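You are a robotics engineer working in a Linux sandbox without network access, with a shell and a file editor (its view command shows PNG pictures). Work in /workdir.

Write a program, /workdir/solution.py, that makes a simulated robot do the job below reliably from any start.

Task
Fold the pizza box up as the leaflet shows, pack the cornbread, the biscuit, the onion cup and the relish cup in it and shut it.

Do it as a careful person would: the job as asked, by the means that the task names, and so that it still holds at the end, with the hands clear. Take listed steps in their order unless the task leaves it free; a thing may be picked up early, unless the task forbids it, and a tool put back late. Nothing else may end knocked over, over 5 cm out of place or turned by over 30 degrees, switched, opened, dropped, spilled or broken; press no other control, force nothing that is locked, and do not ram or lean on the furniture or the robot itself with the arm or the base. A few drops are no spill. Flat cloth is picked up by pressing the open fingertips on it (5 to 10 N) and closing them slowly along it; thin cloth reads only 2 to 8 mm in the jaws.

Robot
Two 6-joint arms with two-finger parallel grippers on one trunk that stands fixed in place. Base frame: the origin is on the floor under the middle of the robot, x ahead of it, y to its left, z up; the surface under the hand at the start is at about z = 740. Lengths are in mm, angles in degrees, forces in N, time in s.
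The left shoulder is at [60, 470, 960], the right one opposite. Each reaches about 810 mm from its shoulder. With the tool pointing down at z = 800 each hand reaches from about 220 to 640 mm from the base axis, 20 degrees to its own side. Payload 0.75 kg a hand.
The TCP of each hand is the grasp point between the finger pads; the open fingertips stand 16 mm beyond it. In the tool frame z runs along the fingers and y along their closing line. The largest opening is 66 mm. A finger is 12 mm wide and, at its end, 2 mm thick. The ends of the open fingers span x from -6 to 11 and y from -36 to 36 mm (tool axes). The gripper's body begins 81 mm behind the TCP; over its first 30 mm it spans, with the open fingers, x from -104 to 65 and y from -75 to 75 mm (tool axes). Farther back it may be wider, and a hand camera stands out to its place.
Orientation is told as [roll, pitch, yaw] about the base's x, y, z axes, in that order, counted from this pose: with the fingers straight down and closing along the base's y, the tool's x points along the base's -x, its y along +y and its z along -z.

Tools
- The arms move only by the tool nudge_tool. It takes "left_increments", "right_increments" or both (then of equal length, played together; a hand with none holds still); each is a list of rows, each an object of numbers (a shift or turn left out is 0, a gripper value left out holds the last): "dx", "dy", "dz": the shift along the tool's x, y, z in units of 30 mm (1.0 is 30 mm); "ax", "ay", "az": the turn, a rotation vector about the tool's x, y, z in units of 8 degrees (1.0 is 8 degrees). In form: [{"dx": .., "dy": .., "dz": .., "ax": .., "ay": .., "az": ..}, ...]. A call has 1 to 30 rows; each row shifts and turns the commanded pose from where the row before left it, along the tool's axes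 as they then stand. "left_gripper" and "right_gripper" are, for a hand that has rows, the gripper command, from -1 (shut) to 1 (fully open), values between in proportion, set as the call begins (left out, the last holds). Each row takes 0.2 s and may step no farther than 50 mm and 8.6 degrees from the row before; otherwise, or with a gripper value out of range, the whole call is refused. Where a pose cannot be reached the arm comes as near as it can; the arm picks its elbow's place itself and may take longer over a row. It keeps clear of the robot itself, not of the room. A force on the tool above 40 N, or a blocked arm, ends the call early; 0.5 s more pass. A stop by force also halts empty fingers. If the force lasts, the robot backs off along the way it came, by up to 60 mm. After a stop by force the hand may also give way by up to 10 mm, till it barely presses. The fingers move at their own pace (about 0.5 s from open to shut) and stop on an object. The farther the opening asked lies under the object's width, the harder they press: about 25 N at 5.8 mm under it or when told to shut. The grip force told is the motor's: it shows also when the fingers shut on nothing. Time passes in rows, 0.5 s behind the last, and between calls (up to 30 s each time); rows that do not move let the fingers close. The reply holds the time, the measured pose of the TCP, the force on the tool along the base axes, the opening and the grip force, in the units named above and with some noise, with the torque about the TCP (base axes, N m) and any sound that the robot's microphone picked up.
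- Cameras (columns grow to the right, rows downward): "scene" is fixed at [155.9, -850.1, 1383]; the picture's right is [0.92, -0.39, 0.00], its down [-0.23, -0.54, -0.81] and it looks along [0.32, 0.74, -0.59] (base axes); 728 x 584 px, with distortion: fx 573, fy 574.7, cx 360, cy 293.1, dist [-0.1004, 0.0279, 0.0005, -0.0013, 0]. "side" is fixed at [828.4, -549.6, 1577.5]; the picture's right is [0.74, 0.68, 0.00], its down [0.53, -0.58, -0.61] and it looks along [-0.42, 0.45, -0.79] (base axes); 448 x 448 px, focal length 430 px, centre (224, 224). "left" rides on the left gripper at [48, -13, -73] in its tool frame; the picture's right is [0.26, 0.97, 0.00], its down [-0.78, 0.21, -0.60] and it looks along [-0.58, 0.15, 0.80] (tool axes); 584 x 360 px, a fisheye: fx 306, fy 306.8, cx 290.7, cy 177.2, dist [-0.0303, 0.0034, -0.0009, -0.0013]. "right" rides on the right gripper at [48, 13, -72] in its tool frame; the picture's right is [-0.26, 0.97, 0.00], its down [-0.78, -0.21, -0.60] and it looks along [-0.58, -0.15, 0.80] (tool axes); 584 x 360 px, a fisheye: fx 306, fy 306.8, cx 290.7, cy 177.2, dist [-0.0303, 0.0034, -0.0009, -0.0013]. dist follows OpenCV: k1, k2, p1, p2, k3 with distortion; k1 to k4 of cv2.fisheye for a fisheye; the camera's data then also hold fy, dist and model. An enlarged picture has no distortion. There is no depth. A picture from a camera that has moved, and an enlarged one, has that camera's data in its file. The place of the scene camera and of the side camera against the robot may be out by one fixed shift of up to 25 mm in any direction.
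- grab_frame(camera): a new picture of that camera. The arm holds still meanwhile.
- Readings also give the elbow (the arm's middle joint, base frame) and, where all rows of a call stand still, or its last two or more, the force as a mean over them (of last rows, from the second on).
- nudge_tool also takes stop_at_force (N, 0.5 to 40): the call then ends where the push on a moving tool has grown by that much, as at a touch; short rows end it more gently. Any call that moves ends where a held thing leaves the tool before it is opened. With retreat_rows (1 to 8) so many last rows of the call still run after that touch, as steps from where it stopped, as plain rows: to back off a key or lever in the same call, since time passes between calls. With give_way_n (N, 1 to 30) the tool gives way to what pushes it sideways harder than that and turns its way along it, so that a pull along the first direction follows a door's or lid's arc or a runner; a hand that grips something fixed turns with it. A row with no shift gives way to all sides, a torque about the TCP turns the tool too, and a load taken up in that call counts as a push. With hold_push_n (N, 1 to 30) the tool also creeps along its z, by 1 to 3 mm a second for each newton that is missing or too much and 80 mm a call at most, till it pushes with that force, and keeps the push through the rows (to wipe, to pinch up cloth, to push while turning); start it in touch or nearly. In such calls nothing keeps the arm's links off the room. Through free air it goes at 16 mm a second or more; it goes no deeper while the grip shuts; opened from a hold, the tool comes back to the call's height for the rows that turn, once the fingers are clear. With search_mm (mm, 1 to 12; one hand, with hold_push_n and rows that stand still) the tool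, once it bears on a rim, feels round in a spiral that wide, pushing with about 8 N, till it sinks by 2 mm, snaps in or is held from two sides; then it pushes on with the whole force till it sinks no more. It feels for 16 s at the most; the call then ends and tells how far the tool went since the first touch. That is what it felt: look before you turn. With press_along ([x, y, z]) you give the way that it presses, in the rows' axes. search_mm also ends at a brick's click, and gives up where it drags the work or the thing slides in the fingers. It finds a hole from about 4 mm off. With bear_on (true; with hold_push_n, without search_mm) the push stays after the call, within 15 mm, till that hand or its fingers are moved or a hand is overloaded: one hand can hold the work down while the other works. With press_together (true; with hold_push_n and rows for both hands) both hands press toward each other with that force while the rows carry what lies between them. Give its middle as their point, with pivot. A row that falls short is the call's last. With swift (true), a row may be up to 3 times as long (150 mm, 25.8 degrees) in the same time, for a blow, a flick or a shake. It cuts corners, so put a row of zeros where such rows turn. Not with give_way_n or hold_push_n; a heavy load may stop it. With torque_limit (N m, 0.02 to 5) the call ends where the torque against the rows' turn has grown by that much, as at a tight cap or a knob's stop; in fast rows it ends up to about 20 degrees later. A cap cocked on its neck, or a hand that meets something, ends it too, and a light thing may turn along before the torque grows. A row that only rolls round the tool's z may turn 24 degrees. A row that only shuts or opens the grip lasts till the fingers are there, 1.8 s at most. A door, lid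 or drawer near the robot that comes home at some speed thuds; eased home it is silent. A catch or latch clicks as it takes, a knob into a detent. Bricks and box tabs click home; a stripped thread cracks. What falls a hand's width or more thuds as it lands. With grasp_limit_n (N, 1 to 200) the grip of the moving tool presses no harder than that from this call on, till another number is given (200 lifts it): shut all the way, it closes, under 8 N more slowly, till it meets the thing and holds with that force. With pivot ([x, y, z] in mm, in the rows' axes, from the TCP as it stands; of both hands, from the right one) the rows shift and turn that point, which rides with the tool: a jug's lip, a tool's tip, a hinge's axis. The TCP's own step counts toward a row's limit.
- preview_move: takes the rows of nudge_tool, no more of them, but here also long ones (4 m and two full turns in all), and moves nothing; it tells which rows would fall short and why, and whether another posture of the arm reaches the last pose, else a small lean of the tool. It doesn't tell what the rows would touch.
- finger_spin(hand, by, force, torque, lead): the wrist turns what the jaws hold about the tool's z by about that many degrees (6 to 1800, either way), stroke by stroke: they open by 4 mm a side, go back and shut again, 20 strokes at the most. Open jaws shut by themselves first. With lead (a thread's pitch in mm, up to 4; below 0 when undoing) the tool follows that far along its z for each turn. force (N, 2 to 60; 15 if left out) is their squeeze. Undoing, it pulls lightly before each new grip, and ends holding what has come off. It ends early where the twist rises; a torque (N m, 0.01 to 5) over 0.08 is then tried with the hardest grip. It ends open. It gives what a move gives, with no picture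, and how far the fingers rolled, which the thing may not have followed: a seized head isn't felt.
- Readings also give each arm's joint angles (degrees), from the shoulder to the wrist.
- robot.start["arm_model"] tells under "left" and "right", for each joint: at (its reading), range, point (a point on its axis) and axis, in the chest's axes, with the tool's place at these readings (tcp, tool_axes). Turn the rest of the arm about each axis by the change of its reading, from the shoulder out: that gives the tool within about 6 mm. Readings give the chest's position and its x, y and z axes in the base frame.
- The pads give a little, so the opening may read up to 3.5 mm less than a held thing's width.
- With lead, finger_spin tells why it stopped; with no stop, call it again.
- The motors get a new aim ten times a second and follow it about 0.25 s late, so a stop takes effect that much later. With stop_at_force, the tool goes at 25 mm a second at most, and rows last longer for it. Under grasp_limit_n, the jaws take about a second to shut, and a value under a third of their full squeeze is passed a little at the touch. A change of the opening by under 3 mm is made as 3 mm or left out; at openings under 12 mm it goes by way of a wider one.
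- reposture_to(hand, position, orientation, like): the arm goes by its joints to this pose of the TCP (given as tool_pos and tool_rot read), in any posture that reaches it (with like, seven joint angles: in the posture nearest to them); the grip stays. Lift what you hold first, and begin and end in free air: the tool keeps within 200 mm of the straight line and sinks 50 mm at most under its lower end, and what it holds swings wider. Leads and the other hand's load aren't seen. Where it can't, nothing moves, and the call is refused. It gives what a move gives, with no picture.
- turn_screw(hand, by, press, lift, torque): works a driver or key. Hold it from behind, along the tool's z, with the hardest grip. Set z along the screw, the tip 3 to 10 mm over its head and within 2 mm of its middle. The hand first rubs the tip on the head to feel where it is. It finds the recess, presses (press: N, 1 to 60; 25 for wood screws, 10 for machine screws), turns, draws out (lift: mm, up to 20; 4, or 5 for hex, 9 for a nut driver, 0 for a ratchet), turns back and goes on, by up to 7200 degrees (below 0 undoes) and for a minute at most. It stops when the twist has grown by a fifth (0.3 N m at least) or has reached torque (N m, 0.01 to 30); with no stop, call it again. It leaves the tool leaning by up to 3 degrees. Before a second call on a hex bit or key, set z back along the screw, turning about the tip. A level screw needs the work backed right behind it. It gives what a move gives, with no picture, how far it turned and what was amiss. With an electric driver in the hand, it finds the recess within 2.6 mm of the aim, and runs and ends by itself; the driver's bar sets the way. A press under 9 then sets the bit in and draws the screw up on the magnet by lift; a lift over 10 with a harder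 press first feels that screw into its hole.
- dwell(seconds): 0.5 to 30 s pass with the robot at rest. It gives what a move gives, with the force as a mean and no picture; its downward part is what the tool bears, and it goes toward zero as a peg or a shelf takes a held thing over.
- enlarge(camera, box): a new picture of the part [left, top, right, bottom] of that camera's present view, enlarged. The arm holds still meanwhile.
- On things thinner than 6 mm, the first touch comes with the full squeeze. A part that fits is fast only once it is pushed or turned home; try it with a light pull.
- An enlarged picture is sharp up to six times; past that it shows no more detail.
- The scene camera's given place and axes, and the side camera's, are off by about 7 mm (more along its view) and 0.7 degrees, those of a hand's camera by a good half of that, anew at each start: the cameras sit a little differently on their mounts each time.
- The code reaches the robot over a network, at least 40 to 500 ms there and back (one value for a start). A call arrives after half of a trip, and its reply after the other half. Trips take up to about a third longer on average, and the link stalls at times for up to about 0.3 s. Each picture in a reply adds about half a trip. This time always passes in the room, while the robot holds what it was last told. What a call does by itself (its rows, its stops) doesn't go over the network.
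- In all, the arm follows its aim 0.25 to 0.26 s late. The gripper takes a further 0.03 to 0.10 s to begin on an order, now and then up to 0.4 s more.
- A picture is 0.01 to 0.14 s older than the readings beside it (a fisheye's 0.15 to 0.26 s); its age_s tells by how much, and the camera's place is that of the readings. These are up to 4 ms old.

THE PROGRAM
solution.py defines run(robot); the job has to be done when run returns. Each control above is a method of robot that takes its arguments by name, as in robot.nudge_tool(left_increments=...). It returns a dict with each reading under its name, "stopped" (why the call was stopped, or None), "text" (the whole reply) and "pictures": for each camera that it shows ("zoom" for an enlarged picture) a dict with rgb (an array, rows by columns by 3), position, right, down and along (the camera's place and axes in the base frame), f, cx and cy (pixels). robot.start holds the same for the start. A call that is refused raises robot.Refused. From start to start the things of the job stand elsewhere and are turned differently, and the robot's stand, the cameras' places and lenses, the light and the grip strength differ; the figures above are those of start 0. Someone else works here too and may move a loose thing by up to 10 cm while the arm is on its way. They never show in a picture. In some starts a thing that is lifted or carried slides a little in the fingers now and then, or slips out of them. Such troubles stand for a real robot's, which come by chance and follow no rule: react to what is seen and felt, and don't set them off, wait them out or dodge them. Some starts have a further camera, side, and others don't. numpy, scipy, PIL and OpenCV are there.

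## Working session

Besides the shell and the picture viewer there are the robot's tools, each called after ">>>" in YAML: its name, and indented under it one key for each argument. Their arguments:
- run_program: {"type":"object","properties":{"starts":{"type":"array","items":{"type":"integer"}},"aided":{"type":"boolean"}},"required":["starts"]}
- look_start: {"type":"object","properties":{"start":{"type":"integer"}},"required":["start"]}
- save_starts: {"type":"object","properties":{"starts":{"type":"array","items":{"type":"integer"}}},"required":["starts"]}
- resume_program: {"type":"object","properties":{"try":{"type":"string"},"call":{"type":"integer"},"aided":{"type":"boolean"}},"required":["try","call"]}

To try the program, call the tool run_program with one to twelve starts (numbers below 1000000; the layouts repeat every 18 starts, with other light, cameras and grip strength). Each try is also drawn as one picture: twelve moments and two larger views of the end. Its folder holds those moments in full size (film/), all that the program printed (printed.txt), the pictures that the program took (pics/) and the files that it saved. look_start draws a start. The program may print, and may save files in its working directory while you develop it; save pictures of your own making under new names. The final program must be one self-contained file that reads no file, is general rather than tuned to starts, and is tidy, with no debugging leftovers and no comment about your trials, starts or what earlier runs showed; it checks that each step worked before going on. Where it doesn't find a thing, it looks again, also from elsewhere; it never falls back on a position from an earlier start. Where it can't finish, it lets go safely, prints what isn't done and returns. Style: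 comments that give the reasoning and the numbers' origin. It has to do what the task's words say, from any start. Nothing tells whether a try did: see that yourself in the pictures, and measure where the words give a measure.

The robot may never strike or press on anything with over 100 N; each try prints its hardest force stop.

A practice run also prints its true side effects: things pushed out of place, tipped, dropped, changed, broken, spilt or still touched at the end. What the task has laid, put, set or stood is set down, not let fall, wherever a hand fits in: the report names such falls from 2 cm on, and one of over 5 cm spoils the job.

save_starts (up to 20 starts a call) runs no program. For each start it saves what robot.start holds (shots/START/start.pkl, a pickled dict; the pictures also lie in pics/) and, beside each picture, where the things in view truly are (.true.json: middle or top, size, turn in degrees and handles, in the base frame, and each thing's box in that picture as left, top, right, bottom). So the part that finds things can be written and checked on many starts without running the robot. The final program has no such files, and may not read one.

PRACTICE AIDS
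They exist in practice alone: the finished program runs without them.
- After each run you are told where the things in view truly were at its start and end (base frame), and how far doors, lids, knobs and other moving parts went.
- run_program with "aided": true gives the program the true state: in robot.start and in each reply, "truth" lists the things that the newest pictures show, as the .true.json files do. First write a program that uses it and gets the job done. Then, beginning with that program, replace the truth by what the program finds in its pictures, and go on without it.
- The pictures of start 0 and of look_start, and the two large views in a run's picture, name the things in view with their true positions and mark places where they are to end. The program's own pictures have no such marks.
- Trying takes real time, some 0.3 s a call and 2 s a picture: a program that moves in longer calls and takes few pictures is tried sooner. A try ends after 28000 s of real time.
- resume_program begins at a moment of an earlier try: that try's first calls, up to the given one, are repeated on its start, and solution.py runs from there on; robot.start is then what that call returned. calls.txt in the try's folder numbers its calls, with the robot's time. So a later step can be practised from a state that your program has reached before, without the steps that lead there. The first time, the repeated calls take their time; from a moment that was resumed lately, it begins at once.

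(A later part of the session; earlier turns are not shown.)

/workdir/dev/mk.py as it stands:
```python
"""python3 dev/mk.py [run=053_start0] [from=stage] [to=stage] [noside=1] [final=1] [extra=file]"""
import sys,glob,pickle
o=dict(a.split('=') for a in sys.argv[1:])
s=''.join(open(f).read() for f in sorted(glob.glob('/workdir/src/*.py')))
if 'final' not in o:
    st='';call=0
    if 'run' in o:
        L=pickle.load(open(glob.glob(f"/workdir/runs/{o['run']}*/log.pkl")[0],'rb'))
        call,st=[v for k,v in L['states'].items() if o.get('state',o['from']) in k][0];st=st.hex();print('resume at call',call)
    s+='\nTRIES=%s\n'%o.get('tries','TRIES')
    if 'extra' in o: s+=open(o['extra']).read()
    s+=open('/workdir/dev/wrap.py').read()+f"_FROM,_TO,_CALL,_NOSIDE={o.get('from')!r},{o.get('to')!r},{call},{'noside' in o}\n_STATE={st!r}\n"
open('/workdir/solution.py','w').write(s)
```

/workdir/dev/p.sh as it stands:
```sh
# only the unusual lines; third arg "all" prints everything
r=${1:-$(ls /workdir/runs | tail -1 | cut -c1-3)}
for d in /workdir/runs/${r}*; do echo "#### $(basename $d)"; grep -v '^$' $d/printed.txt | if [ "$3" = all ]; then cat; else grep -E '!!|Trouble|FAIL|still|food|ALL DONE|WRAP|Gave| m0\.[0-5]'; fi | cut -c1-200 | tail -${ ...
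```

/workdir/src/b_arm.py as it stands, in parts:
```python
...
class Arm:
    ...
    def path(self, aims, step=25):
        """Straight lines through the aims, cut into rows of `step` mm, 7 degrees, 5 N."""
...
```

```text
truly, at the start (base frame, mm): pizza box middle [494.0, -171.0, 753.0], turned -179.0 degrees; cornbread middle [351.0, 140.0, 776.0], turned -86.0 degrees; pizza box inside top [494.0, -173.0, 755.0], turned -179.0 degrees; biscuit middle [431.0, 141.0, 769.0], turned 91.0 degrees; onion cup middle [530.0, 143.0, 766.0], turned 91.0 degrees; relish cup middle [609.0, 144.0, 766.0], turned 91.0 degrees; pizza box right front ear middle [374.0, -51.0, 753.0], turned to -0.0 degrees (shut 90.0, open 0.0); pizza box right side middle [376.0, -173.0, 753.0], turned to -0.0 degrees (shut 90.0, open 0.0); pizza box front wall middle [492.0, -48.0, 753.0], turned to -0.0 degrees (shut 90.0, open 0.0); pizza box wall top middle [492.0, -18.0, 753.0], turned to 0.0 degrees (shut 90.0, open 0.0); pizza box right back ear middle [378.0, -296.0, 753.0], turned to 0.0 degrees (shut 90.0, open 0.0); black packing board middle [494.0, -193.0, 746.0], turned -89.0 degrees; pizza box inner wall middle [491.0, 11.0, 753.0], turned to 0.0 degrees (shut 90.0, open 0.0); sheet pan middle [493.0, 218.0, 757.0], turned -46.0 degrees; pizza box back wall middle [496.0, -294.0, 753.0], turned to 0.0 degrees (shut 90.0, open 0.0); pizza box left front ear middle [610.0, -47.0, 753.0], turned to -0.0 degrees (shut 90.0, open 0.0)
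truly, at the end (base frame, mm): pizza box middle [385.0, -64.0, 753.0], turned 179.0 degrees; pizza box wall top middle [387.0, 30.0, 806.0], turned to 94.5 degrees (shut 90.0, open 0.0); pizza box front wall middle [387.0, 33.0, 780.0], turned to 89.5 degrees (shut 90.0, open 0.0); pizza box inner wall middle [387.0, 26.0, 780.0], turned to 84.7 degrees (shut 90.0, open 0.0); pizza box lid flap middle [387.0, 22.0, 782.0], turned to 86.8 degrees (shut 90.0, open 0.0); sheet pan middle [492.0, 219.0, 757.0], turned -46.0 degrees; pizza box lid middle [385.0, -71.0, 805.0], turned to 93.0 degrees (shut 90.0, open 0.0); pizza box right lid wing middle [299.0, -66.0, 784.0], turned to 92.4 degrees (shut 90.0, open 0.0); pizza box right side middle [294.0, -62.0, 780.0], turned to 89.8 degrees (shut 90.0, open 0.0); pizza box left side middle [477.0, -65.0, 780.0], turned to 89.8 degrees (shut 90.0, open 0.0); pizza box back wall middle [384.0, -161.0, 780.0], turned to 87.7 degrees (shut 90.0, open 0.0); black packing board middle [494.0, -192.0, 746.0], turned -89.0 degrees
truly, parts that move: pizza box right front ear turns from 90 (shut) to 0 (open) degrees: -0 at the start, -4.7 to 145.7 on the way, 89.6 at the end; pizza box right side turns from 90 (shut) to 0 (open) degrees: -0 at the start, -0.4 to 137.8 on the way, 89.8 at the end; pizza box front wall turns from 90 (shut) to 0 (open) degrees: -0 at the start, -6.4 to 90.4 on the way, 89.5 at the end; pizza box wall top turns from 90 (shut) to 0 (open) degrees: 0 at the start, -0.1 to 95 on the way, 94.5 at the end; pizza box right back ear turns from 90 (shut) to 0 (open) degrees: 0 at the start, -4.8 to 151.5 on the way, 89.5 at the end; pizza box inner wall turns from 90 (shut) to 0 (open) degrees: 0 at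 the start, 0 to 108.4 on the way, 84.7 at the end; pizza box back wall turns from 90 (shut) to 0 (open) degrees: 0 at the start, 0 to 87.7 on the way, 87.7 at the end; pizza box left front ear turns from 90 (shut) to 0 (open) degrees: -0 at the start, -5.3 to 145.8 on the way, 89.6 at the end
Trouble (fold in the near back ear): stopped in row 12 (right hand): the arm was blocked; the commanded pose is now the measured one
The box is folded, packed and shut.

start 3012: the program ran to its end; ended at 1225 s after 739 calls; force stops 0; side effects: none; picture: runs/075_start3012/film.png
truly, at the start (base frame, mm): pizza box middle [449.0, -159.0, 753.0], turned 179.0 degrees; cornbread middle [333.0, 150.0, 774.0], turned -89.0 degrees; pizza box inside top [449.0, -161.0, 755.0], turned 179.0 degrees; biscuit middle [415.0, 157.0, 774.0], turned 89.0 degrees; onion cup middle [497.0, 184.0, 770.0], turned 92.0 degrees; relish cup middle [572.0, 153.0, 770.0], turned 89.0 degrees; pizza box right side middle [330.0, -157.0, 753.0], turned to -0.0 degrees (shut 90.0, open 0.0); pizza box right front ear middle [332.0, -35.0, 753.0], turned to -0.0 degrees (shut 90.0, open 0.0); pizza box right back ear middle [329.0, -280.0, 753.0], turned to 0.0 degrees (shut 90.0, open 0.0); black packing board middle [448.0, -181.0, 746.0], turned -91.0 degrees; pizza box front wall middle [450.0, -36.0, 753.0], turned to -0.0 degrees (shut 90.0, open 0.0); pizza box back wall middle [447.0, -282.0, 753.0], turned to 0.0 degrees (shut 90.0, open 0.0); pizza box wall top middle [450.0, -6.0, 753.0], turned to 0.0 degrees (shut 90.0, open 0.0); pizza box inner wall middle [451.0, 24.0, 753.0], turned to 0.0 degrees (shut 90.0, open 0.0); sheet pan middle [462.0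, 196.0, 757.0], turned 81.0 degrees; pizza box left side middle [567.0, -160.0, 753.0], turned to -0.0 degrees (shut 90.0, open 0.0)
truly, at the end (base frame, mm): pizza box wall top middle [378.0, 28.0, 806.0], turned to 93.8 degrees (shut 90.0, open 0.0); sheet pan middle [461.0, 196.0, 757.0], turned 81.0 degrees; pizza box front wall middle [378.0, 31.0, 780.0], turned to 89.5 degrees (shut 90.0, open 0.0); pizza box inner wall middle [378.0, 24.0, 780.0], turned to 85.4 degrees (shut 90.0, open 0.0); pizza box lid flap middle [378.0, 19.0, 782.0], turned to 86.6 degrees (shut 90.0, open 0.0); pizza box lid middle [380.0, -73.0, 805.0], turned to 93.2 degrees (shut 90.0, open 0.0); pizza box right lid wing middle [294.0, -72.0, 784.0], turned to 92.1 degrees (shut 90.0, open 0.0); pizza box right side middle [288.0, -68.0, 780.0], turned to 89.8 degrees (shut 90.0, open 0.0); pizza box left lid wing middle [465.0, -68.0, 784.0], turned to 94.5 degrees (shut 90.0, open 0.0); pizza box left side middle [471.0, -64.0, 780.0], turned to 89.8 degrees (shut 90.0, open 0.0); pizza box back wall middle [382.0, -164.0, 780.0], turned to 87.7 degrees (shut 90.0, open 0.0); black packing board middle [448.0, -180.0, 746.0], turned -91.0 degrees
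truly, parts that move: pizza box right side turns from 90 (shut) to 0 (open) degrees: -0 at the start, -0 to 138 on the way, 89.8 at the end; pizza box right front ear turns from 90 (shut) to 0 (open) degrees: -0 at the start, -5 to 145.9 on the way, 89.6 at the end; pizza box right back ear turns from 90 (shut) to 0 (open) degrees: 0 at the start, -5.2 to 151 on the way, 89.5 at the end; pizza box front wall turns from 90 (shut) to 0 (open) degrees: -0 at the start, -6.7 to 91.2 on the way, 89.5 at the end; pizza box back wall turns from 90 (shut) to 0 (open) degrees: 0 at the start, 0 to 90.2 on the way, 87.7 at the end; pizza box wall top turns from 90 (shut) to 0 (open) degrees: 0 at the start, -0.1 to 95.1 on the way, 93.8 at the end; pizza box inner wall turns from 90 (shut) to 0 (open) degrees: 0 at the start, 0 to 110 on the way, 85.4 at the end; pizza box left side turns from 90 (shut) to 0 (open) degrees: -0 at the start, -0 to 138.8 on the way, 89.8 at the end
The box is folded, packed and shut.

start 3013: the program ran to its end; ended at 1226 s after 739 calls; force stops 0; side effects: none; picture: runs/075_start3013/film.png
truly, at the start (base frame, mm): pizza box middle [445.0, -137.0, 753.0], turned 179.0 degrees; cornbread middle [331.0, 177.0, 770.0], turned -88.0 degrees; pizza box inside top [445.0, -138.0, 755.0], turned 179.0 degrees; biscuit middle [411.0, 177.0, 769.0], turned 89.0 degrees; onion cup middle [488.0, 180.0, 774.0], turned 88.0 degrees; relish cup middle [569.0, 175.0, 766.0], turned 89.0 degrees; pizza box right side middle [327.0, -135.0, 753.0], turned to 0.0 degrees (shut 90.0, open 0.0); pizza box right front ear middle [329.0, -13.0, 753.0], turned to -0.0 degrees (shut 90.0, open 0.0); black packing board middle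 [445.0, -158.0, 746.0], turned -91.0 degrees; pizza box right back ear middle [326.0, -258.0, 753.0], turned to 0.0 degrees (shut 90.0, open 0.0); sheet pan middle [422.0, 200.0, 757.0], turned 112.0 degrees; pizza box front wall middle [447.0, -13.0, 753.0], turned to -0.0 degrees (shut 90.0, open 0.0); pizza box wall top middle [447.0, 16.0, 753.0], turned to -0.0 degrees (shut 90.0, open 0.0); pizza box back wall middle [444.0, -260.0, 753.0], turned to -0.0 degrees (shut 90.0, open 0.0); pizza box inner wall middle [447.0, 46.0, 753.0], turned to 0.0 degrees (shut 90.0, open 0.0); pizza box left side middle [563.0, -138.0, 753.0], turned to 0.0 degrees (shut 90.0, open 0.0)
truly, at the end (base frame, mm): pizza box wall top middle [384.0, 34.0, 806.0], turned to 93.9 degrees (shut 90.0, open 0.0); sheet pan middle [422.0, 201.0, 757.0], turned 112.0 degrees; pizza box front wall middle [384.0, 37.0, 780.0], turned to 89.5 degrees (shut 90.0, open 0.0); pizza box lid flap middle [384.0, 25.0, 785.0], turned to 87.6 degrees (shut 90.0, open 0.0); pizza box inner wall middle [384.0, 30.0, 780.0], turned to 85.3 degrees (shut 90.0, open 0.0); pizza box lid middle [383.0, -67.0, 807.0], turned to 92.1 degrees (shut 90.0, open 0.0); pizza box right side middle [292.0, -59.0, 780.0], turned to 89.8 degrees (shut 90.0, open 0.0); pizza box left lid wing middle [468.0, -64.0, 786.0], turned to 96.4 degrees (shut 90.0, open 0.0); pizza box left side middle [475.0, -61.0, 780.0], turned to 89.8 degrees (shut 90.0, open 0.0); pizza box back wall middle [382.0, -158.0, 780.0], turned to 87.6 degrees (shut 90.0, open 0.0); black packing board middle [445.0, -158.0, 746.0], turned -91.0 degrees
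truly, parts that move: pizza box right side turns from 90 (shut) to 0 (open) degrees: 0 at the start, 0 to 137.4 on the way, 89.8 at the end; pizza box right front ear turns from 90 (shut) to 0 (open) degrees: -0 at the start, -4.1 to 145 on the way, 89.6 at the end; pizza box right back ear turns from 90 (shut) to 0 (open) degrees: 0 at the start, -4.3 to 150.5 on the way, 89.5 at the end; pizza box front wall turns from 90 (shut) to 0 (open) degrees: -0 at the start, -7.3 to 90.5 on the way, 89.5 at the end; pizza box wall top turns from 90 (shut) to 0 (open) degrees: -0 at the start, -0.3 to 95 on the way, 93.9 at the end; pizza box back wall turns from 90 (shut) to 0 (open) degrees: -0 at the start, -0 to 90 on the way, 87.6 at the end; pizza box inner wall turns from 90 (shut) to 0 (open) degrees: 0 at the start, 0 to 109.4 on the way, 85.3 at the end; pizza box left side turns from 90 (shut) to 0 (open) degrees: 0 at the start, 0 to 138.3 on the way, 89.8 at the end
The box is folded, packed and shut.

start 3014: the program ran to its end; ended at 1229 s after 727 calls; force stops 0; side effects: none; picture: runs/075_start3014/film.png
truly, at the start (base frame, mm): pizza box middle [441.0, -55.0, 753.0], turned 179.0 degrees; cornbread middle [326.0, 259.0, 770.0], turned -88.0 degrees; pizza box inside top [441.0, -57.0, 755.0], turned 179.0 degrees; biscuit middle [399.0, 245.0, 773.0], turned 102.0 degrees; onion cup middle [476.0, 253.0, 770.0], turned 101.0 degrees; relish cup middle [553.0, 269.0, 770.0], turned 101.0 degrees; pizza box right side middle [323.0, -54.0, 753.0], turned to 0.0 degrees (shut 90.0, open 0.0); pizza box right front ear middle [324.0, 68.0, 753.0], turned to -0.0 degrees (shut 90.0, open 0.0); black packing board middle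 [440.0, -77.0, 746.0], turned -91.0 degrees; pizza box front wall middle [442.0, 68.0, 753.0], turned to -0.0 degrees (shut 90.0, open 0.0); pizza box wall top middle [442.0, 98.0, 753.0], turned to -0.0 degrees (shut 90.0, open 0.0); pizza box right back ear middle [321.0, -177.0, 753.0], turned to 0.0 degrees (shut 90.0, open 0.0); sheet pan middle [426.0, 275.0, 757.0], turned -92.0 degrees; pizza box inner wall middle [442.0, 127.0, 753.0], turned to 0.0 degrees (shut 90.0, open 0.0); pizza box back wall middle [439.0, -179.0, 753.0], turned to -0.0 degrees (shut 90.0, open 0.0); pizza box left side middle [559.0, -56.0, 753.0], turned to 0.0 degrees (shut 90.0, open 0.0)
truly, at the end (base frame, mm): pizza box wall top middle [379.0, 33.0, 806.0], turned to 94.8 degrees (shut 90.0, open 0.0); pizza box front wall middle [379.0, 36.0, 780.0], turned to 89.5 degrees (shut 90.0, open 0.0); pizza box lid flap middle [379.0, 25.0, 784.0], turned to 87.1 degrees (shut 90.0, open 0.0); pizza box inner wall middle [379.0, 29.0, 780.0], turned to 84.4 degrees (shut 90.0, open 0.0); sheet pan middle [425.0, 276.0, 757.0], turned -92.0 degrees; pizza box lid middle [377.0, -68.0, 806.0], turned to 92.6 degrees (shut 90.0, open 0.0); pizza box right side middle [286.0, -59.0, 780.0], turned to 89.8 degrees (shut 90.0, open 0.0); pizza box left lid wing middle [462.0, -66.0, 785.0], turned to 94.9 degrees (shut 90.0, open 0.0); pizza box left side middle [469.0, -62.0, 780.0], turned to 89.8 degrees (shut 90.0, open 0.0); black packing board middle [440.0, -77.0, 746.0], turned -91.0 degrees; pizza box back wall middle [376.0, -158.0, 780.0], turned to 87.6 degrees (shut 90.0, open 0.0)
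truly, parts that move: pizza box right side turns from 90 (shut) to 0 (open) degrees: 0 at the start, 0 to 137.6 on the way, 89.8 at the end; pizza box right front ear turns from 90 (shut) to 0 (open) degrees: -0 at the start, -4.3 to 146.9 on the way, 89.6 at the end; pizza box front wall turns from 90 (shut) to 0 (open) degrees: -0 at the start, -7.6 to 90.4 on the way, 89.5 at the end; pizza box wall top turns from 90 (shut) to 0 (open) degrees: -0 at the start, -0.2 to 95 on the way, 94.8 at the end; pizza box right back ear turns from 90 (shut) to 0 (open) degrees: 0 at the start, -4.5 to 150.2 on the way, 88.7 at the end; pizza box inner wall turns from 90 (shut) to 0 (open) degrees: 0 at the start, 0 to 110 on the way, 84.4 at the end; pizza box back wall turns from 90 (shut) to 0 (open) degrees: -0 at the start, -0 to 87.6 on the way, 87.6 at the end; pizza box left side turns from 90 (shut) to 0 (open) degrees: 0 at the start, 0 to 138.9 on the way, 89.8 at the end
The box is folded, packed and shut.

start 3015: the program ran to its end; ended at 1313 s after 774 calls; force stops 0; side effects: none; picture: runs/075_start3015/film.png
truly, at the start (base frame, mm): pizza box middle [450.0, -177.0, 753.0], turned -176.0 degrees; cornbread middle [368.0, 124.0, 766.0], turned -86.0 degrees; pizza box inside top [450.0, -179.0, 755.0], turned -176.0 degrees; biscuit middle [448.0, 126.0, 765.0], turned 91.0 degrees; onion cup middle [520.0, 153.0, 773.0], turned 80.0 degrees; relish cup middle [595.0, 132.0, 770.0], turned 80.0 degrees; pizza box right side middle [332.0, -185.0, 753.0], turned to -0.0 degrees (shut 90.0, open 0.0); pizza box right front ear middle [324.0, -62.0, 753.0], turned to -0.0 degrees (shut 90.0, open 0.0); pizza box front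 wall middle [442.0, -54.0, 753.0], turned to -0.0 degrees (shut 90.0, open 0.0); pizza box wall top middle [440.0, -24.0, 753.0], turned to -0.0 degrees (shut 90.0, open 0.0); pizza box inner wall middle [438.0, 5.0, 753.0], turned to 0.0 degrees (shut 90.0, open 0.0); pizza box right back ear middle [340.0, -307.0, 753.0], turned to 0.0 degrees (shut 90.0, open 0.0); black packing board middle [495.0, -208.0, 746.0], turned -89.0 degrees; pizza box back wall middle [458.0, -300.0, 753.0], turned to -0.0 degrees (shut 90.0, open 0.0); pizza box left side middle [568.0, -169.0, 753.0], turned to 0.0 degrees (shut 90.0, open 0.0); pizza box left front ear middle [559.0, -47.0, 753.0], turned to -0.0 degrees (shut 90.0, open 0.0)
truly, at the end (base frame, mm): pizza box wall top middle [382.0, 34.0, 806.0], turned to 94.8 degrees (shut 90.0, open 0.0); pizza box front wall middle [382.0, 38.0, 780.0], turned to 89.5 degrees (shut 90.0, open 0.0); pizza box lid flap middle [382.0, 26.0, 784.0], turned to 87.2 degrees (shut 90.0, open 0.0); pizza box inner wall middle [382.0, 31.0, 780.0], turned to 84.4 degrees (shut 90.0, open 0.0); sheet pan middle [516.0, 191.0, 757.0], turned -111.0 degrees; pizza box lid middle [381.0, -66.0, 806.0], turned to 92.5 degrees (shut 90.0, open 0.0); pizza box right side middle [290.0, -58.0, 780.0], turned to 89.8 degrees (shut 90.0, open 0.0); pizza box left lid wing middle [468.0, -63.0, 785.0], turned to 92.1 degrees (shut 90.0, open 0.0); pizza box left side middle [473.0, -60.0, 780.0], turned to 89.8 degrees (shut 90.0, open 0.0); pizza box back wall middle [381.0, -157.0, 780.0], turned to 87.6 degrees (shut 90.0, open 0.0); black packing board middle [494.0, -208.0, 746.0], turned -89.0 degrees
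truly, parts that move: pizza box right side turns from 90 (shut) to 0 (open) degrees: -0 at the start, -0.1 to 137.6 on the way, 89.8 at the end; pizza box right front ear turns from 90 (shut) to 0 (open) degrees: -0 at the start, -4.3 to 145.7 on the way, 89.6 at the end; pizza box front wall turns from 90 (shut) to 0 (open) degrees: -0 at the start, -7.8 to 90.4 on the way, 89.5 at the end; pizza box wall top turns from 90 (shut) to 0 (open) degrees: -0 at the start, -0.2 to 95 on the way, 94.8 at the end; pizza box inner wall turns from 90 (shut) to 0 (open) degrees: 0 at the start, 0 to 108.7 on the way, 84.4 at the end; pizza box right back ear turns from 90 (shut) to 0 (open) degrees: 0 at the start, -4.4 to 150.2 on the way, 89.5 at the end; pizza box back wall turns from 90 (shut) to 0 (open) degrees: -0 at the start, -0 to 90.2 on the way, 87.6 at the end; pizza box left side turns from 90 (shut) to 0 (open) degrees: 0 at the start, 0 to 138.4 on the way, 89.8 at the end
The box is folded, packed and shut.

start 3021: the program ran to its end; ended at 1266 s after 746 calls; force stops 0; side effects: none; picture: runs/075_start3021/film.png
truly, at the start (base frame, mm): pizza box middle [448.0, -87.0, 753.0], turned 179.0 degrees; cornbread middle [340.0, 233.0, 774.0], turned -83.0 degrees; pizza box inside top [448.0, -88.0, 755.0], turned 179.0 degrees; biscuit middle [417.0, 227.0, 769.0], turned 89.0 degrees; onion cup middle [493.0, 226.0, 770.0], turned 92.0 degrees; relish cup middle [543.0, 233.0, 770.0], turned 69.0 degrees; sheet pan middle [434.0, 245.0, 757.0], turned 75.0 degrees; pizza box inner wall middle [452.0, 96.0, 753.0], turned to 0.0 degrees (shut 90.0, open 0.0); pizza box right side middle [329.0, -84.0, 753.0], turned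 to -0.0 degrees (shut 90.0, open 0.0); pizza box wall top middle [451.0, 66.0, 753.0], turned to 0.0 degrees (shut 90.0, open 0.0); pizza box right front ear middle [332.0, 38.0, 753.0], turned to 0.0 degrees (shut 90.0, open 0.0); pizza box front wall middle [450.0, 37.0, 753.0], turned to 0.0 degrees (shut 90.0, open 0.0); pizza box right back ear middle [327.0, -207.0, 753.0], turned to 0.0 degrees (shut 90.0, open 0.0); black packing board middle [447.0, -108.0, 746.0], turned -91.0 degrees; pizza box left front ear middle [568.0, 33.0, 753.0], turned to -0.0 degrees (shut 90.0, open 0.0); pizza box back wall middle [445.0, -210.0, 753.0], turned to -0.0 degrees (shut 90.0, open 0.0)
truly, at the end (base frame, mm): pizza box wall top middle [378.0, 35.0, 806.0], turned to 94.8 degrees (shut 90.0, open 0.0); sheet pan middle [434.0, 245.0, 757.0], turned 75.0 degrees; pizza box front wall middle [378.0, 38.0, 780.0], turned to 89.5 degrees (shut 90.0, open 0.0); pizza box inner wall middle [378.0, 31.0, 780.0], turned to 84.4 degrees (shut 90.0, open 0.0); pizza box lid flap middle [378.0, 27.0, 781.0], turned to 86.5 degrees (shut 90.0, open 0.0); pizza box lid middle [380.0, -66.0, 805.0], turned to 93.3 degrees (shut 90.0, open 0.0); pizza box right lid wing middle [294.0, -64.0, 784.0], turned to 94.1 degrees (shut 90.0, open 0.0); pizza box right side middle [288.0, -60.0, 780.0], turned to 89.8 degrees (shut 90.0, open 0.0); pizza box left side middle [471.0, -57.0, 780.0], turned to 89.8 degrees (shut 90.0, open 0.0); pizza box back wall middle [381.0, -156.0, 780.0], turned to 87.7 degrees (shut 90.0, open 0.0); black packing board middle [447.0, -108.0, 746.0], turned -91.0 degrees
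truly, parts that move: pizza box inner wall turns from 90 (shut) to 0 (open) degrees: 0 at the start, 0 to 109.9 on the way, 84.4 at the end; pizza box right side turns from 90 (shut) to 0 (open) degrees: -0 at the start, -0 to 137.2 on the way, 89.8 at the end; pizza box wall top turns from 90 (shut) to 0 (open) degrees: 0 at the start, -0.2 to 94.9 on the way, 94.8 at the end; pizza box right front ear turns from 90 (shut) to 0 (open) degrees: 0 at the start, -3.8 to 145.6 on the way, 89.6 at the end; pizza box front wall turns from 90 (shut) to 0 (open) degrees: 0 at the start, -7.3 to 90.4 on the way, 89.5 at the end; pizza box right back ear turns from 90 (shut) to 0 (open) degrees: 0 at the start, -4 to 149.7 on the way, 88.4 at the end; pizza box left front ear turns from 90 (shut) to 0 (open) degrees: -0 at the start, -4.6 to 145.9 on the way, 89.6 at the end; pizza box back wall turns from 90 (shut) to 0 (open) degrees: -0 at the start, -0 to 87.7 on the way, 87.7 at the end
The box is folded, packed and shut.

start 3023: the program ran to its end; ended at 1323 s after 738 calls; force stops 0; side effects: none; picture: runs/075_start3023/film.png
truly, at the start (base frame, mm): pizza box middle [439.0, -195.0, 753.0], turned -180.0 degrees; cornbread middle [319.0, 116.0, 766.0], turned -88.0 degrees; pizza box inside top [439.0, -197.0, 755.0], turned -180.0 degrees; biscuit middle [399.0, 137.0, 775.0], turned 90.0 degrees; onion cup middle [483.0, 163.0, 770.0], turned 83.0 degrees; relish cup middle [550.0, 136.0, 773.0], turned 84.0 degrees; pizza box right front ear middle [321.0, -73.0, 753.0], turned to -0.0 degrees (shut 90.0, open 0.0); pizza box right side middle [321.0, -196.0, 753.0], turned to 0.0 degrees (shut 90.0, open 0.0); pizza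 box front wall middle [439.0, -72.0, 753.0], turned to -0.0 degrees (shut 90.0, open 0.0); pizza box wall top middle [438.0, -42.0, 753.0], turned to 0.0 degrees (shut 90.0, open 0.0); pizza box inner wall middle [438.0, -13.0, 753.0], turned to 0.0 degrees (shut 90.0, open 0.0); black packing board middle [440.0, -217.0, 746.0], turned -90.0 degrees; pizza box right back ear middle [322.0, -318.0, 753.0], turned to 0.0 degrees (shut 90.0, open 0.0); sheet pan middle [418.0, 188.0, 757.0], turned 79.0 degrees; pizza box left front ear middle [557.0, -72.0, 753.0], turned to -0.0 degrees (shut 90.0, open 0.0); pizza box back wall middle [440.0, -318.0, 753.0], turned to 0.0 degrees (shut 90.0, open 0.0)
truly, at the end (base frame, mm): pizza box wall top middle [377.0, 30.0, 806.0], turned to 93.9 degrees (shut 90.0, open 0.0); sheet pan middle [417.0, 188.0, 757.0], turned 79.0 degrees; pizza box front wall middle [377.0, 33.0, 780.0], turned to 89.5 degrees (shut 90.0, open 0.0); pizza box inner wall middle [377.0, 26.0, 780.0], turned to 85.4 degrees (shut 90.0, open 0.0); pizza box lid flap middle [377.0, 21.0, 781.0], turned to 86.5 degrees (shut 90.0, open 0.0); pizza box lid middle [376.0, -71.0, 805.0], turned to 93.3 degrees (shut 90.0, open 0.0); pizza box right lid wing middle [290.0, -67.0, 784.0], turned to 94.6 degrees (shut 90.0, open 0.0); pizza box right side middle [284.0, -63.0, 780.0], turned to 89.8 degrees (shut 90.0, open 0.0); pizza box left lid wing middle [461.0, -69.0, 784.0], turned to 93.7 degrees (shut 90.0, open 0.0); pizza box left side middle [467.0, -65.0, 780.0], turned to 89.8 degrees (shut 90.0, open 0.0); black packing board middle [439.0, -216.0, 746.0], turned -90.0 degrees; pizza box back wall middle [375.0, -162.0, 780.0], turned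 to 87.7 degrees (shut 90.0, open 0.0)
truly, parts that move: pizza box right front ear turns from 90 (shut) to 0 (open) degrees: -0 at the start, -4.7 to 145 on the way, 89.6 at the end; pizza box right side turns from 90 (shut) to 0 (open) degrees: 0 at the start, 0 to 137.8 on the way, 89.8 at the end; pizza box front wall turns from 90 (shut) to 0 (open) degrees: -0 at the start, -6.5 to 90.9 on the way, 89.5 at the end; pizza box wall top turns from 90 (shut) to 0 (open) degrees: 0 at the start, -0.2 to 95 on the way, 93.9 at the end; pizza box inner wall turns from 90 (shut) to 0 (open) degrees: 0 at the start, 0 to 109.2 on the way, 85.4 at the end; pizza box right back ear turns from 90 (shut) to 0 (open) degrees: 0 at the start, -4.9 to 151 on the way, 89.3 at the end; pizza box left front ear turns from 90 (shut) to 0 (open) degrees: -0 at the start, -5.9 to 145.3 on the way, 89.6 at the end; pizza box back wall turns from 90 (shut) to 0 (open) degrees: 0 at the start, 0 to 87.7 on the way, 87.7 at the end
The box is folded, packed and shut.

start 3027: the program ran to its end; ended at 1235 s after 748 calls; force stops 0; side effects: none; picture: runs/075_start3027/film.png
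truly, at the start (base frame, mm): pizza box middle [449.0, -138.0, 753.0], turned 180.0 degrees; cornbread middle [328.0, 174.0, 772.0], turned -86.0 degrees; pizza box inside top [449.0, -140.0, 755.0], turned 180.0 degrees; biscuit middle [409.0, 179.0, 775.0], turned 88.0 degrees; onion cup middle [491.0, 175.0, 766.0], turned 90.0 degrees; relish cup middle [570.0, 175.0, 766.0], turned 90.0 degrees; pizza box right side middle [331.0, -138.0, 753.0], turned to 0.0 degrees (shut 90.0, open 0.0); pizza box right front ear middle [332.0, -15.0, 753.0], turned to -0.0 degrees (shut 90.0, open 0.0); black packing board middle [449.0, -160.0, 746.0], turned -90.0 degrees; pizza box right back ear middle [331.0, -260.0, 753.0], turned to 0.0 degrees (shut 90.0, open 0.0); pizza box front wall middle [450.0, -15.0, 753.0], turned to 0.0 degrees (shut 90.0, open 0.0); pizza box wall top middle [450.0, 15.0, 754.0], turned to 0.0 degrees (shut 90.0, open 0.0); pizza box back wall middle [449.0, -261.0, 753.0], turned to 0.0 degrees (shut 90.0, open 0.0); pizza box inner wall middle [450.0, 44.0, 754.0], turned to 0.0 degrees (shut 90.0, open 0.0); sheet pan middle [487.0, 272.0, 757.0], turned 117.0 degrees; pizza box left side middle [568.0, -138.0, 753.0], turned to 0.0 degrees (shut 90.0, open 0.0)
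truly, at the end (base frame, mm): pizza box wall top middle [376.0, 46.0, 806.0], turned to 94.8 degrees (shut 90.0, open 0.0); pizza box front wall middle [376.0, 50.0, 780.0], turned to 89.5 degrees (shut 90.0, open 0.0); pizza box inner wall middle [376.0, 42.0, 780.0], turned to 84.4 degrees (shut 90.0, open 0.0); pizza box lid flap middle [376.0, 38.0, 780.0], turned to 86.2 degrees (shut 90.0, open 0.0); sheet pan middle [487.0, 273.0, 756.0], turned 117.0 degrees; pizza box lid middle [377.0, -54.0, 804.0], turned to 93.6 degrees (shut 90.0, open 0.0); pizza box right lid wing middle [290.0, -52.0, 783.0], turned to 91.2 degrees (shut 90.0, open 0.0); pizza box right side middle [285.0, -48.0, 780.0], turned to 89.8 degrees (shut 90.0, open 0.0); pizza box left lid wing middle [462.0, -51.0, 783.0], turned to 94.1 degrees (shut 90.0, open 0.0); pizza box left side middle [468.0, -47.0, 780.0], turned to 89.8 degrees (shut 90.0, open 0.0); pizza box back wall middle [377.0, -145.0, 780.0], turned to 87.7 degrees (shut 90.0, open 0.0); black packing board middle [449.0, -159.0, 746.0], turned -90.0 degrees
truly, parts that move: pizza box right side turns from 90 (shut) to 0 (open) degrees: 0 at the start, 0 to 138 on the way, 89.8 at the end; pizza box right front ear turns from 90 (shut) to 0 (open) degrees: -0 at the start, -4.9 to 145.9 on the way, 89.6 at the end; pizza box right back ear turns from 90 (shut) to 0 (open) degrees: 0 at the start, -5.1 to 150.7 on the way, 89.5 at the end; pizza box front wall turns from 90 (shut) to 0 (open) degrees: 0 at the start, -7.8 to 90.4 on the way, 89.5 at the end; pizza box wall top turns from 90 (shut) to 0 (open) degrees: 0 at the start, -0.2 to 95.1 on the way, 94.8 at the end; pizza box back wall turns from 90 (shut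) to 0 (open) degrees: 0 at the start, 0 to 90.5 on the way, 87.7 at the end; pizza box inner wall turns from 90 (shut) to 0 (open) degrees: 0 at the start, 0 to 110.6 on the way, 84.4 at the end; pizza box left side turns from 90 (shut) to 0 (open) degrees: 0 at the start, 0 to 138.6 on the way, 89.8 at the end
The box is folded, packed and shut.

start 3041: the program ran to its end; ended at 1357 s after 736 calls; force stops 0; side effects: none; picture: runs/075_start3041/film.png
truly, at the start (base frame, mm): pizza box middle [439.0, -195.0, 753.0], turned -180.0 degrees; cornbread middle [319.0, 116.0, 766.0], turned -88.0 degrees; pizza box inside top [439.0, -197.0, 755.0], turned -180.0 degrees; biscuit middle [399.0, 137.0, 775.0], turned 90.0 degrees; onion cup middle [483.0, 163.0, 770.0], turned 83.0 degrees; relish cup middle [550.0, 136.0, 773.0], turned 84.0 degrees; pizza box right side middle [321.0, -196.0, 753.0], turned to 0.0 degrees (shut 90.0, open 0.0); pizza box right front ear middle [321.0, -73.0, 753.0], turned to -0.0 degrees (shut 90.0, open 0.0); pizza box front wall middle [439.0, -72.0, 753.0], turned to -0.0 degrees (shut 90.0, open 0.0); black packing board middle [440.0, -217.0, 746.0], turned -90.0 degrees; pizza box right back ear middle [322.0, -318.0, 753.0], turned to 0.0 degrees (shut 90.0, open 0.0); pizza box wall top middle [438.0, -42.0, 753.0], turned to 0.0 degrees (shut 90.0, open 0.0); pizza box inner wall middle [438.0, -13.0, 753.0], turned to 0.0 degrees (shut 90.0, open 0.0); pizza box back wall middle [440.0, -318.0, 753.0], turned to 0.0 degrees (shut 90.0, open 0.0); sheet pan middle [418.0, 188.0, 757.0], turned 79.0 degrees; pizza box left side middle [558.0, -194.0, 753.0], turned to 0.0 degrees (shut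 90.0, open 0.0)
truly, at the end (base frame, mm): pizza box wall top middle [381.0, 28.0, 806.0], turned to 93.8 degrees (shut 90.0, open 0.0); sheet pan middle [417.0, 188.0, 757.0], turned 79.0 degrees; pizza box front wall middle [381.0, 31.0, 780.0], turned to 89.5 degrees (shut 90.0, open 0.0); pizza box inner wall middle [381.0, 24.0, 780.0], turned to 85.4 degrees (shut 90.0, open 0.0); pizza box lid flap middle [381.0, 20.0, 783.0], turned to 87.0 degrees (shut 90.0, open 0.0); pizza box lid middle [383.0, -72.0, 806.0], turned to 92.8 degrees (shut 90.0, open 0.0); pizza box right lid wing middle [297.0, -70.0, 785.0], turned to 92.4 degrees (shut 90.0, open 0.0); pizza box right side middle [291.0, -67.0, 780.0], turned to 89.8 degrees (shut 90.0, open 0.0); pizza box left lid wing middle [467.0, -68.0, 785.0], turned to 96.1 degrees (shut 90.0, open 0.0); pizza box left side middle [474.0, -64.0, 780.0], turned to 89.8 degrees (shut 90.0, open 0.0); black packing board middle [439.0, -216.0, 746.0], turned -90.0 degrees; pizza box back wall middle [384.0, -163.0, 780.0], turned to 87.7 degrees (shut 90.0, open 0.0)
truly, parts that move: pizza box right side turns from 90 (shut) to 0 (open) degrees: 0 at the start, 0 to 137.4 on the way, 89.8 at the end; pizza box right front ear turns from 90 (shut) to 0 (open) degrees: -0 at the start, -4.1 to 145.8 on the way, 89.6 at the end; pizza box front wall turns from 90 (shut) to 0 (open) degrees: -0 at the start, -6.9 to 90.4 on the way, 89.5 at the end; pizza box right back ear turns from 90 (shut) to 0 (open) degrees: 0 at the start, -4.3 to 150.3 on the way, 88.8 at the end; pizza box wall top turns from 90 (shut) to 0 (open) degrees: 0 at the start, -0.2 to 95.1 on the way, 93.8 at the end; pizza box inner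 wall turns from 90 (shut) to 0 (open) degrees: 0 at the start, 0 to 109.8 on the way, 85.4 at the end; pizza box back wall turns from 90 (shut) to 0 (open) degrees: 0 at the start, 0 to 90.4 on the way, 87.7 at the end; pizza box left side turns from 90 (shut) to 0 (open) degrees: 0 at the start, 0 to 138.2 on the way, 89.8 at the end
The box is folded, packed and shut.
```

```bash
cd /workdir; for d in runs/075*; do echo -n "${d: -4}:$(ls $d/pics | grep -c side.png) "; done; echo; cat > /tmp/a.py <<'E'
import glob,os,cv2,numpy as np
A=[]
for d in sorted(glob.glob('/workdir/runs/075*')):
    fs=sorted(glob.glob(d+'/pics/*left.png'),key=lambda f:int(os.path.basename(f).split('_')[0]))
    for f in (fs[-3],fs[-1]):
        im=cv2.imread(f)[75:255,175:375].copy();cv2.putText(im,d[-4:],(150,14),0,.5,(0,255,0),1);A.append(im)
cv2.imwrite('/tmp/a.png',np.vstack([np.hstack(A[i:i+6]) for i in (0,6,12,18)]))
E
python3 /tmp/a.py
```

```text
3007:64 3008:61 3009:65 3010:68 3012:59 3013:59 3014:59 3015:64 3021:60 3023:59 3027:60 3041:59 
```

View /tmp/a.png

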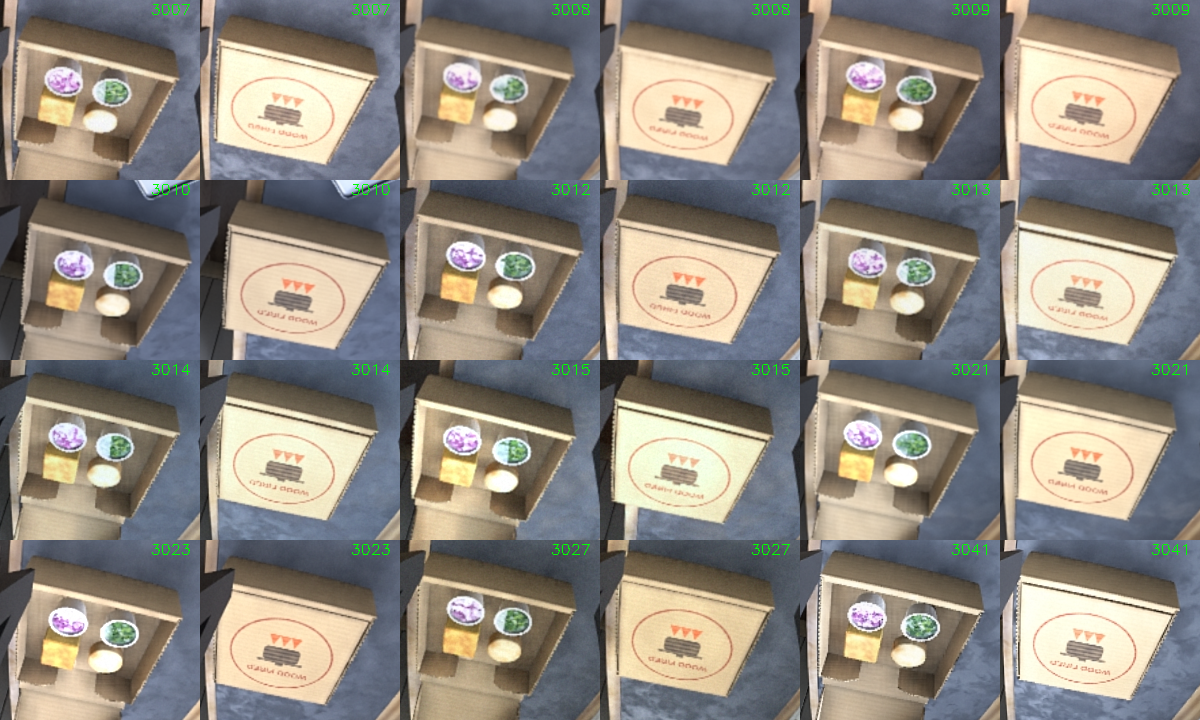

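```bash
cd /workdir; python3 dev/mk.py noside=1
```

```text
(no output)
```

>>> run_program:
  starts: [3010,3007]
  aided: true

```text
start 3010: the program ran to its end; ended at 1324 s after 715 calls; force stops 0; side effects: none; picture: runs/076_start3010/film.png
truly, at the start (base frame, mm): pizza box middle [494.0, -171.0, 753.0], turned -179.0 degrees; cornbread middle [351.0, 140.0, 776.0], turned -86.0 degrees; pizza box inside top [494.0, -173.0, 755.0], turned -179.0 degrees; biscuit middle [431.0, 141.0, 769.0], turned 91.0 degrees; onion cup middle [530.0, 143.0, 766.0], turned 91.0 degrees; relish cup middle [609.0, 144.0, 766.0], turned 91.0 degrees; pizza box right front ear middle [374.0, -51.0, 753.0], turned to -0.0 degrees (shut 90.0, open 0.0); pizza box right side middle [376.0, -173.0, 753.0], turned to -0.0 degrees (shut 90.0, open 0.0); pizza box front wall middle [492.0, -48.0, 753.0], turned to -0.0 degrees (shut 90.0, open 0.0); pizza box wall top middle [492.0, -18.0, 753.0], turned to 0.0 degrees (shut 90.0, open 0.0); pizza box right back ear middle [378.0, -296.0, 753.0], turned to 0.0 degrees (shut 90.0, open 0.0); black packing board middle [494.0, -193.0, 746.0], turned -89.0 degrees; pizza box inner wall middle [491.0, 11.0, 753.0], turned to 0.0 degrees (shut 90.0, open 0.0); sheet pan middle [493.0, 218.0, 757.0], turned -46.0 degrees; pizza box back wall middle [496.0, -294.0, 753.0], turned to 0.0 degrees (shut 90.0, open 0.0); pizza box left front ear middle [610.0, -47.0, 753.0], turned to -0.0 degrees (shut 90.0, open 0.0)
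truly, at the end (base frame, mm): pizza box middle [385.0, -66.0, 753.0], turned 180.0 degrees; cornbread middle [350.0, -101.0, 769.0], turned -90.0 degrees; pizza box inside top [385.0, -68.0, 755.0], turned 180.0 degrees; biscuit middle [420.0, -111.0, 768.0], turned 91.0 degrees; onion cup middle [349.0, -38.0, 769.0], turned 92.0 degrees; relish cup middle [416.0, -39.0, 769.0], turned 71.0 degrees; pizza box wall top middle [386.0, 28.0, 806.0], turned to 93.8 degrees (shut 90.0, open 0.0); pizza box front wall middle [386.0, 31.0, 780.0], turned to 89.5 degrees (shut 90.0, open 0.0); pizza box lid flap middle [386.0, 19.0, 783.0], turned to 87.0 degrees (shut 90.0, open 0.0); pizza box inner wall middle [386.0, 24.0, 780.0], turned to 85.4 degrees (shut 90.0, open 0.0); pizza box right front ear middle [323.0, 28.0, 780.0], turned to 89.6 degrees (shut 90.0, open 0.0); pizza box left front ear middle [448.0, 27.0, 780.0], turned to 89.6 degrees (shut 90.0, open 0.0); sheet pan middle [492.0, 219.0, 757.0], turned -46.0 degrees; pizza box lid middle [385.0, -73.0, 806.0], turned to 92.7 degrees (shut 90.0, open 0.0); pizza box right lid wing middle [300.0, -69.0, 785.0], turned to 94.5 degrees (shut 90.0, open 0.0); pizza box right side middle [294.0, -66.0, 780.0], turned to 89.8 degrees (shut 90.0, open 0.0)
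truly, parts that move: pizza box right front ear turns from 90 (shut) to 0 (open) degrees: -0 at the start, -4.8 to 145.1 on the way, 89.6 at the end; pizza box right side turns from 90 (shut) to 0 (open) degrees: -0 at the start, -0.6 to 137.9 on the way, 89.8 at the end; pizza box front wall turns from 90 (shut) to 0 (open) degrees: -0 at the start, -7.1 to 90.5 on the way, 89.5 at the end; pizza box wall top turns from 90 (shut) to 0 (open) degrees: 0 at the start, -0.1 to 95 on the way, 93.8 at the end; pizza box right back ear turns from 90 (shut) to 0 (open) degrees: 0 at the start, -5 to 150.5 on the way, 88.9 at the end; pizza box inner wall turns from 90 (shut) to 0 (open) degrees: 0 at the start, 0 to 108.5 on the way, 85.4 at the end; pizza box back wall turns from 90 (shut) to 0 (open) degrees: 0 at the start, 0 to 39.3 on the way, 39.3 at the end; pizza box left front ear turns from 90 (shut) to 0 (open) degrees: -0 at the start, -5.8 to 144.8 on the way, 89.6 at the end

start 3007: the program ran to its end; ended at 1337 s after 715 calls; force stops 0; side effects: pz biscuit was dropped, not set down; biscuit was let fall 7 cm into its place; picture: runs/076_start3007/film.png
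truly, at the start (base frame, mm): pizza box middle [438.0, -76.0, 753.0], turned 180.0 degrees; cornbread middle [323.0, 236.0, 776.0], turned -88.0 degrees; pizza box inside top [438.0, -78.0, 755.0], turned 180.0 degrees; biscuit middle [397.0, 241.0, 769.0], turned 91.0 degrees; onion cup middle [481.0, 237.0, 766.0], turned 90.0 degrees; relish cup middle [560.0, 236.0, 766.0], turned 90.0 degrees; pizza box right side middle [319.0, -75.0, 753.0], turned to 0.0 degrees (shut 90.0, open 0.0); pizza box right front ear middle [321.0, 47.0, 753.0], turned to -0.0 degrees (shut 90.0, open 0.0); black packing board middle [437.0, -98.0, 746.0], turned -90.0 degrees; pizza box front wall middle [439.0, 47.0, 753.0], turned to 0.0 degrees (shut 90.0, open 0.0); pizza box wall top middle [439.0, 77.0, 754.0], turned to 0.0 degrees (shut 90.0, open 0.0); pizza box right back ear middle [319.0, -198.0, 753.0], turned to 0.0 degrees (shut 90.0, open 0.0); pizza box inner wall middle [439.0, 106.0, 754.0], turned to 0.0 degrees (shut 90.0, open 0.0); pizza box back wall middle [437.0, -200.0, 753.0], turned to 0.0 degrees (shut 90.0, open 0.0); pizza box left side middle [556.0, -77.0, 753.0], turned to 0.0 degrees (shut 90.0, open 0.0); pizza box left front ear middle [557.0, 45.0, 753.0], turned to -0.0 degrees (shut 90.0, open 0.0)
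truly, at the end (base frame, mm): pizza box middle [385.0, -52.0, 753.0], turned -180.0 degrees; cornbread middle [348.0, -88.0, 769.0], turned -90.0 degrees; pizza box inside top [385.0, -53.0, 755.0], turned -180.0 degrees; biscuit middle [416.0, -97.0, 768.0], turned -9.0 degrees; onion cup middle [349.0, -27.0, 769.0], turned 90.0 degrees; relish cup middle [414.0, -26.0, 769.0], turned 89.0 degrees; pizza box wall top middle [385.0, 42.0, 806.0], turned to 94.7 degrees (shut 90.0, open 0.0); pizza box front wall middle [385.0, 45.0, 780.0], turned to 89.5 degrees (shut 90.0, open 0.0); pizza box inner wall middle [385.0, 38.0, 780.0], turned to 84.5 degrees (shut 90.0, open 0.0); pizza box right front ear middle [323.0, 42.0, 780.0], turned to 89.6 degrees (shut 90.0, open 0.0); pizza box lid flap middle [385.0, 34.0, 780.0], turned to 86.2 degrees (shut 90.0, open 0.0); pizza box left front ear middle [447.0, 42.0, 780.0], turned to 89.6 degrees (shut 90.0, open 0.0); sheet pan middle [443.0, 333.0, 756.0], turned 141.0 degrees; pizza box lid middle [385.0, -59.0, 804.0], turned to 93.6 degrees (shut 90.0, open 0.0); pizza box right lid wing middle [299.0, -56.0, 783.0], turned to 92.8 degrees (shut 90.0, open 0.0); pizza box right side middle [293.0, -52.0, 780.0], turned to 89.8 degrees (shut 90.0, open 0.0)
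truly, parts that move: pizza box right side turns from 90 (shut) to 0 (open) degrees: 0 at the start, 0 to 137.8 on the way, 89.8 at the end; pizza box right front ear turns from 90 (shut) to 0 (open) degrees: -0 at the start, -4.6 to 145.7 on the way, 89.6 at the end; pizza box front wall turns from 90 (shut) to 0 (open) degrees: 0 at the start, -8.4 to 90.4 on the way, 89.5 at the end; pizza box wall top turns from 90 (shut) to 0 (open) degrees: 0 at the start, -0.1 to 95 on the way, 94.7 at the end; pizza box right back ear turns from 90 (shut) to 0 (open) degrees: 0 at the start, -4.8 to 151 on the way, 89.3 at the end; pizza box inner wall turns from 90 (shut) to 0 (open) degrees: 0 at the start, 0 to 109.1 on the way, 84.5 at the end; pizza box back wall turns from 90 (shut) to 0 (open) degrees: 0 at the start, 0 to 39 on the way, 39 at the end; pizza box left side turns from 90 (shut) to 0 (open) degrees: 0 at the start, 0 to 138.6 on the way, 89.8 at the end
```

```bash
cd /workdir && cp keep/solution_v2.py solution.py; for s in 3010 3007; do sh dev/p.sh 076_start$s | cut -c1-200; done; head -12 runs/076_start3010/printed.txt | cut -c1-140
```

```text
#### 076_start3010
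= into its slots   !! 352  ['heard: click, click']
== ALL DONE 715 real1853
#### 076_start3007
= into its slots   !! 321  ['heard: click, click']
= pack cornbread   food 525 biscuit m0.23 err [4.9 2.8 0.4] from [-62.6 107.5  -1.6]
= pack biscuit   !! 571 stopped in row 18 (left hand): the held thing left the tool; the commanded pose is now the measured one []
Trouble (pack the biscuit): the biscuit is not in the hand
== ALL DONE 715 real1860
= find blank gauge [4.3 6.2 0.7]
64 m0.97 [ 498.4 -164.4    1.1] [494.0, -171.0] 1.0 
= start sides 78 m0.92 [ 408.9 -206.2   -2.4] [405.0, -212.0] -3.0 
92 m0.93 [ 400.8 -206.1   -3. ] [397.0, -212.0] -3.0 
122 m0.77 [ 394.5 -197.9   -1.9] [391.0, -204.0] -2.0 ns=48 fs=27
= lay lid flat 136 m0.76 [ 394.8 -197.5   -1.9] [391.0, -203.0] -2.0 
= raise far side 162 m0.79 [ 393.1 -203.    -1.8] [390.0, -209.0] -2.0 fs=79
= aise near side 188 m0.79 [ 391.  -202.9   -1.8] [387.0, -209.0] -2.0 ns=76
=  near back ear 210 m0.82 [ 394.3 -202.7   -2. ] [390.0, -209.0] -2.0 nbe=83
= n far back ear 231 m0.82 [ 393.3 -202.9   -2.8] [390.0, -209.0] -3.0 fbe=84
= near front ear 252 m0.85 [ 392.6 -204.1   -3.7] [389.0, -210.0] -4.0 nfe=82
=  far front ear 274 m0.83 [ 393.4 -205.5   -3.7] [390.0, -211.0] -4.0 ffe=83
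```

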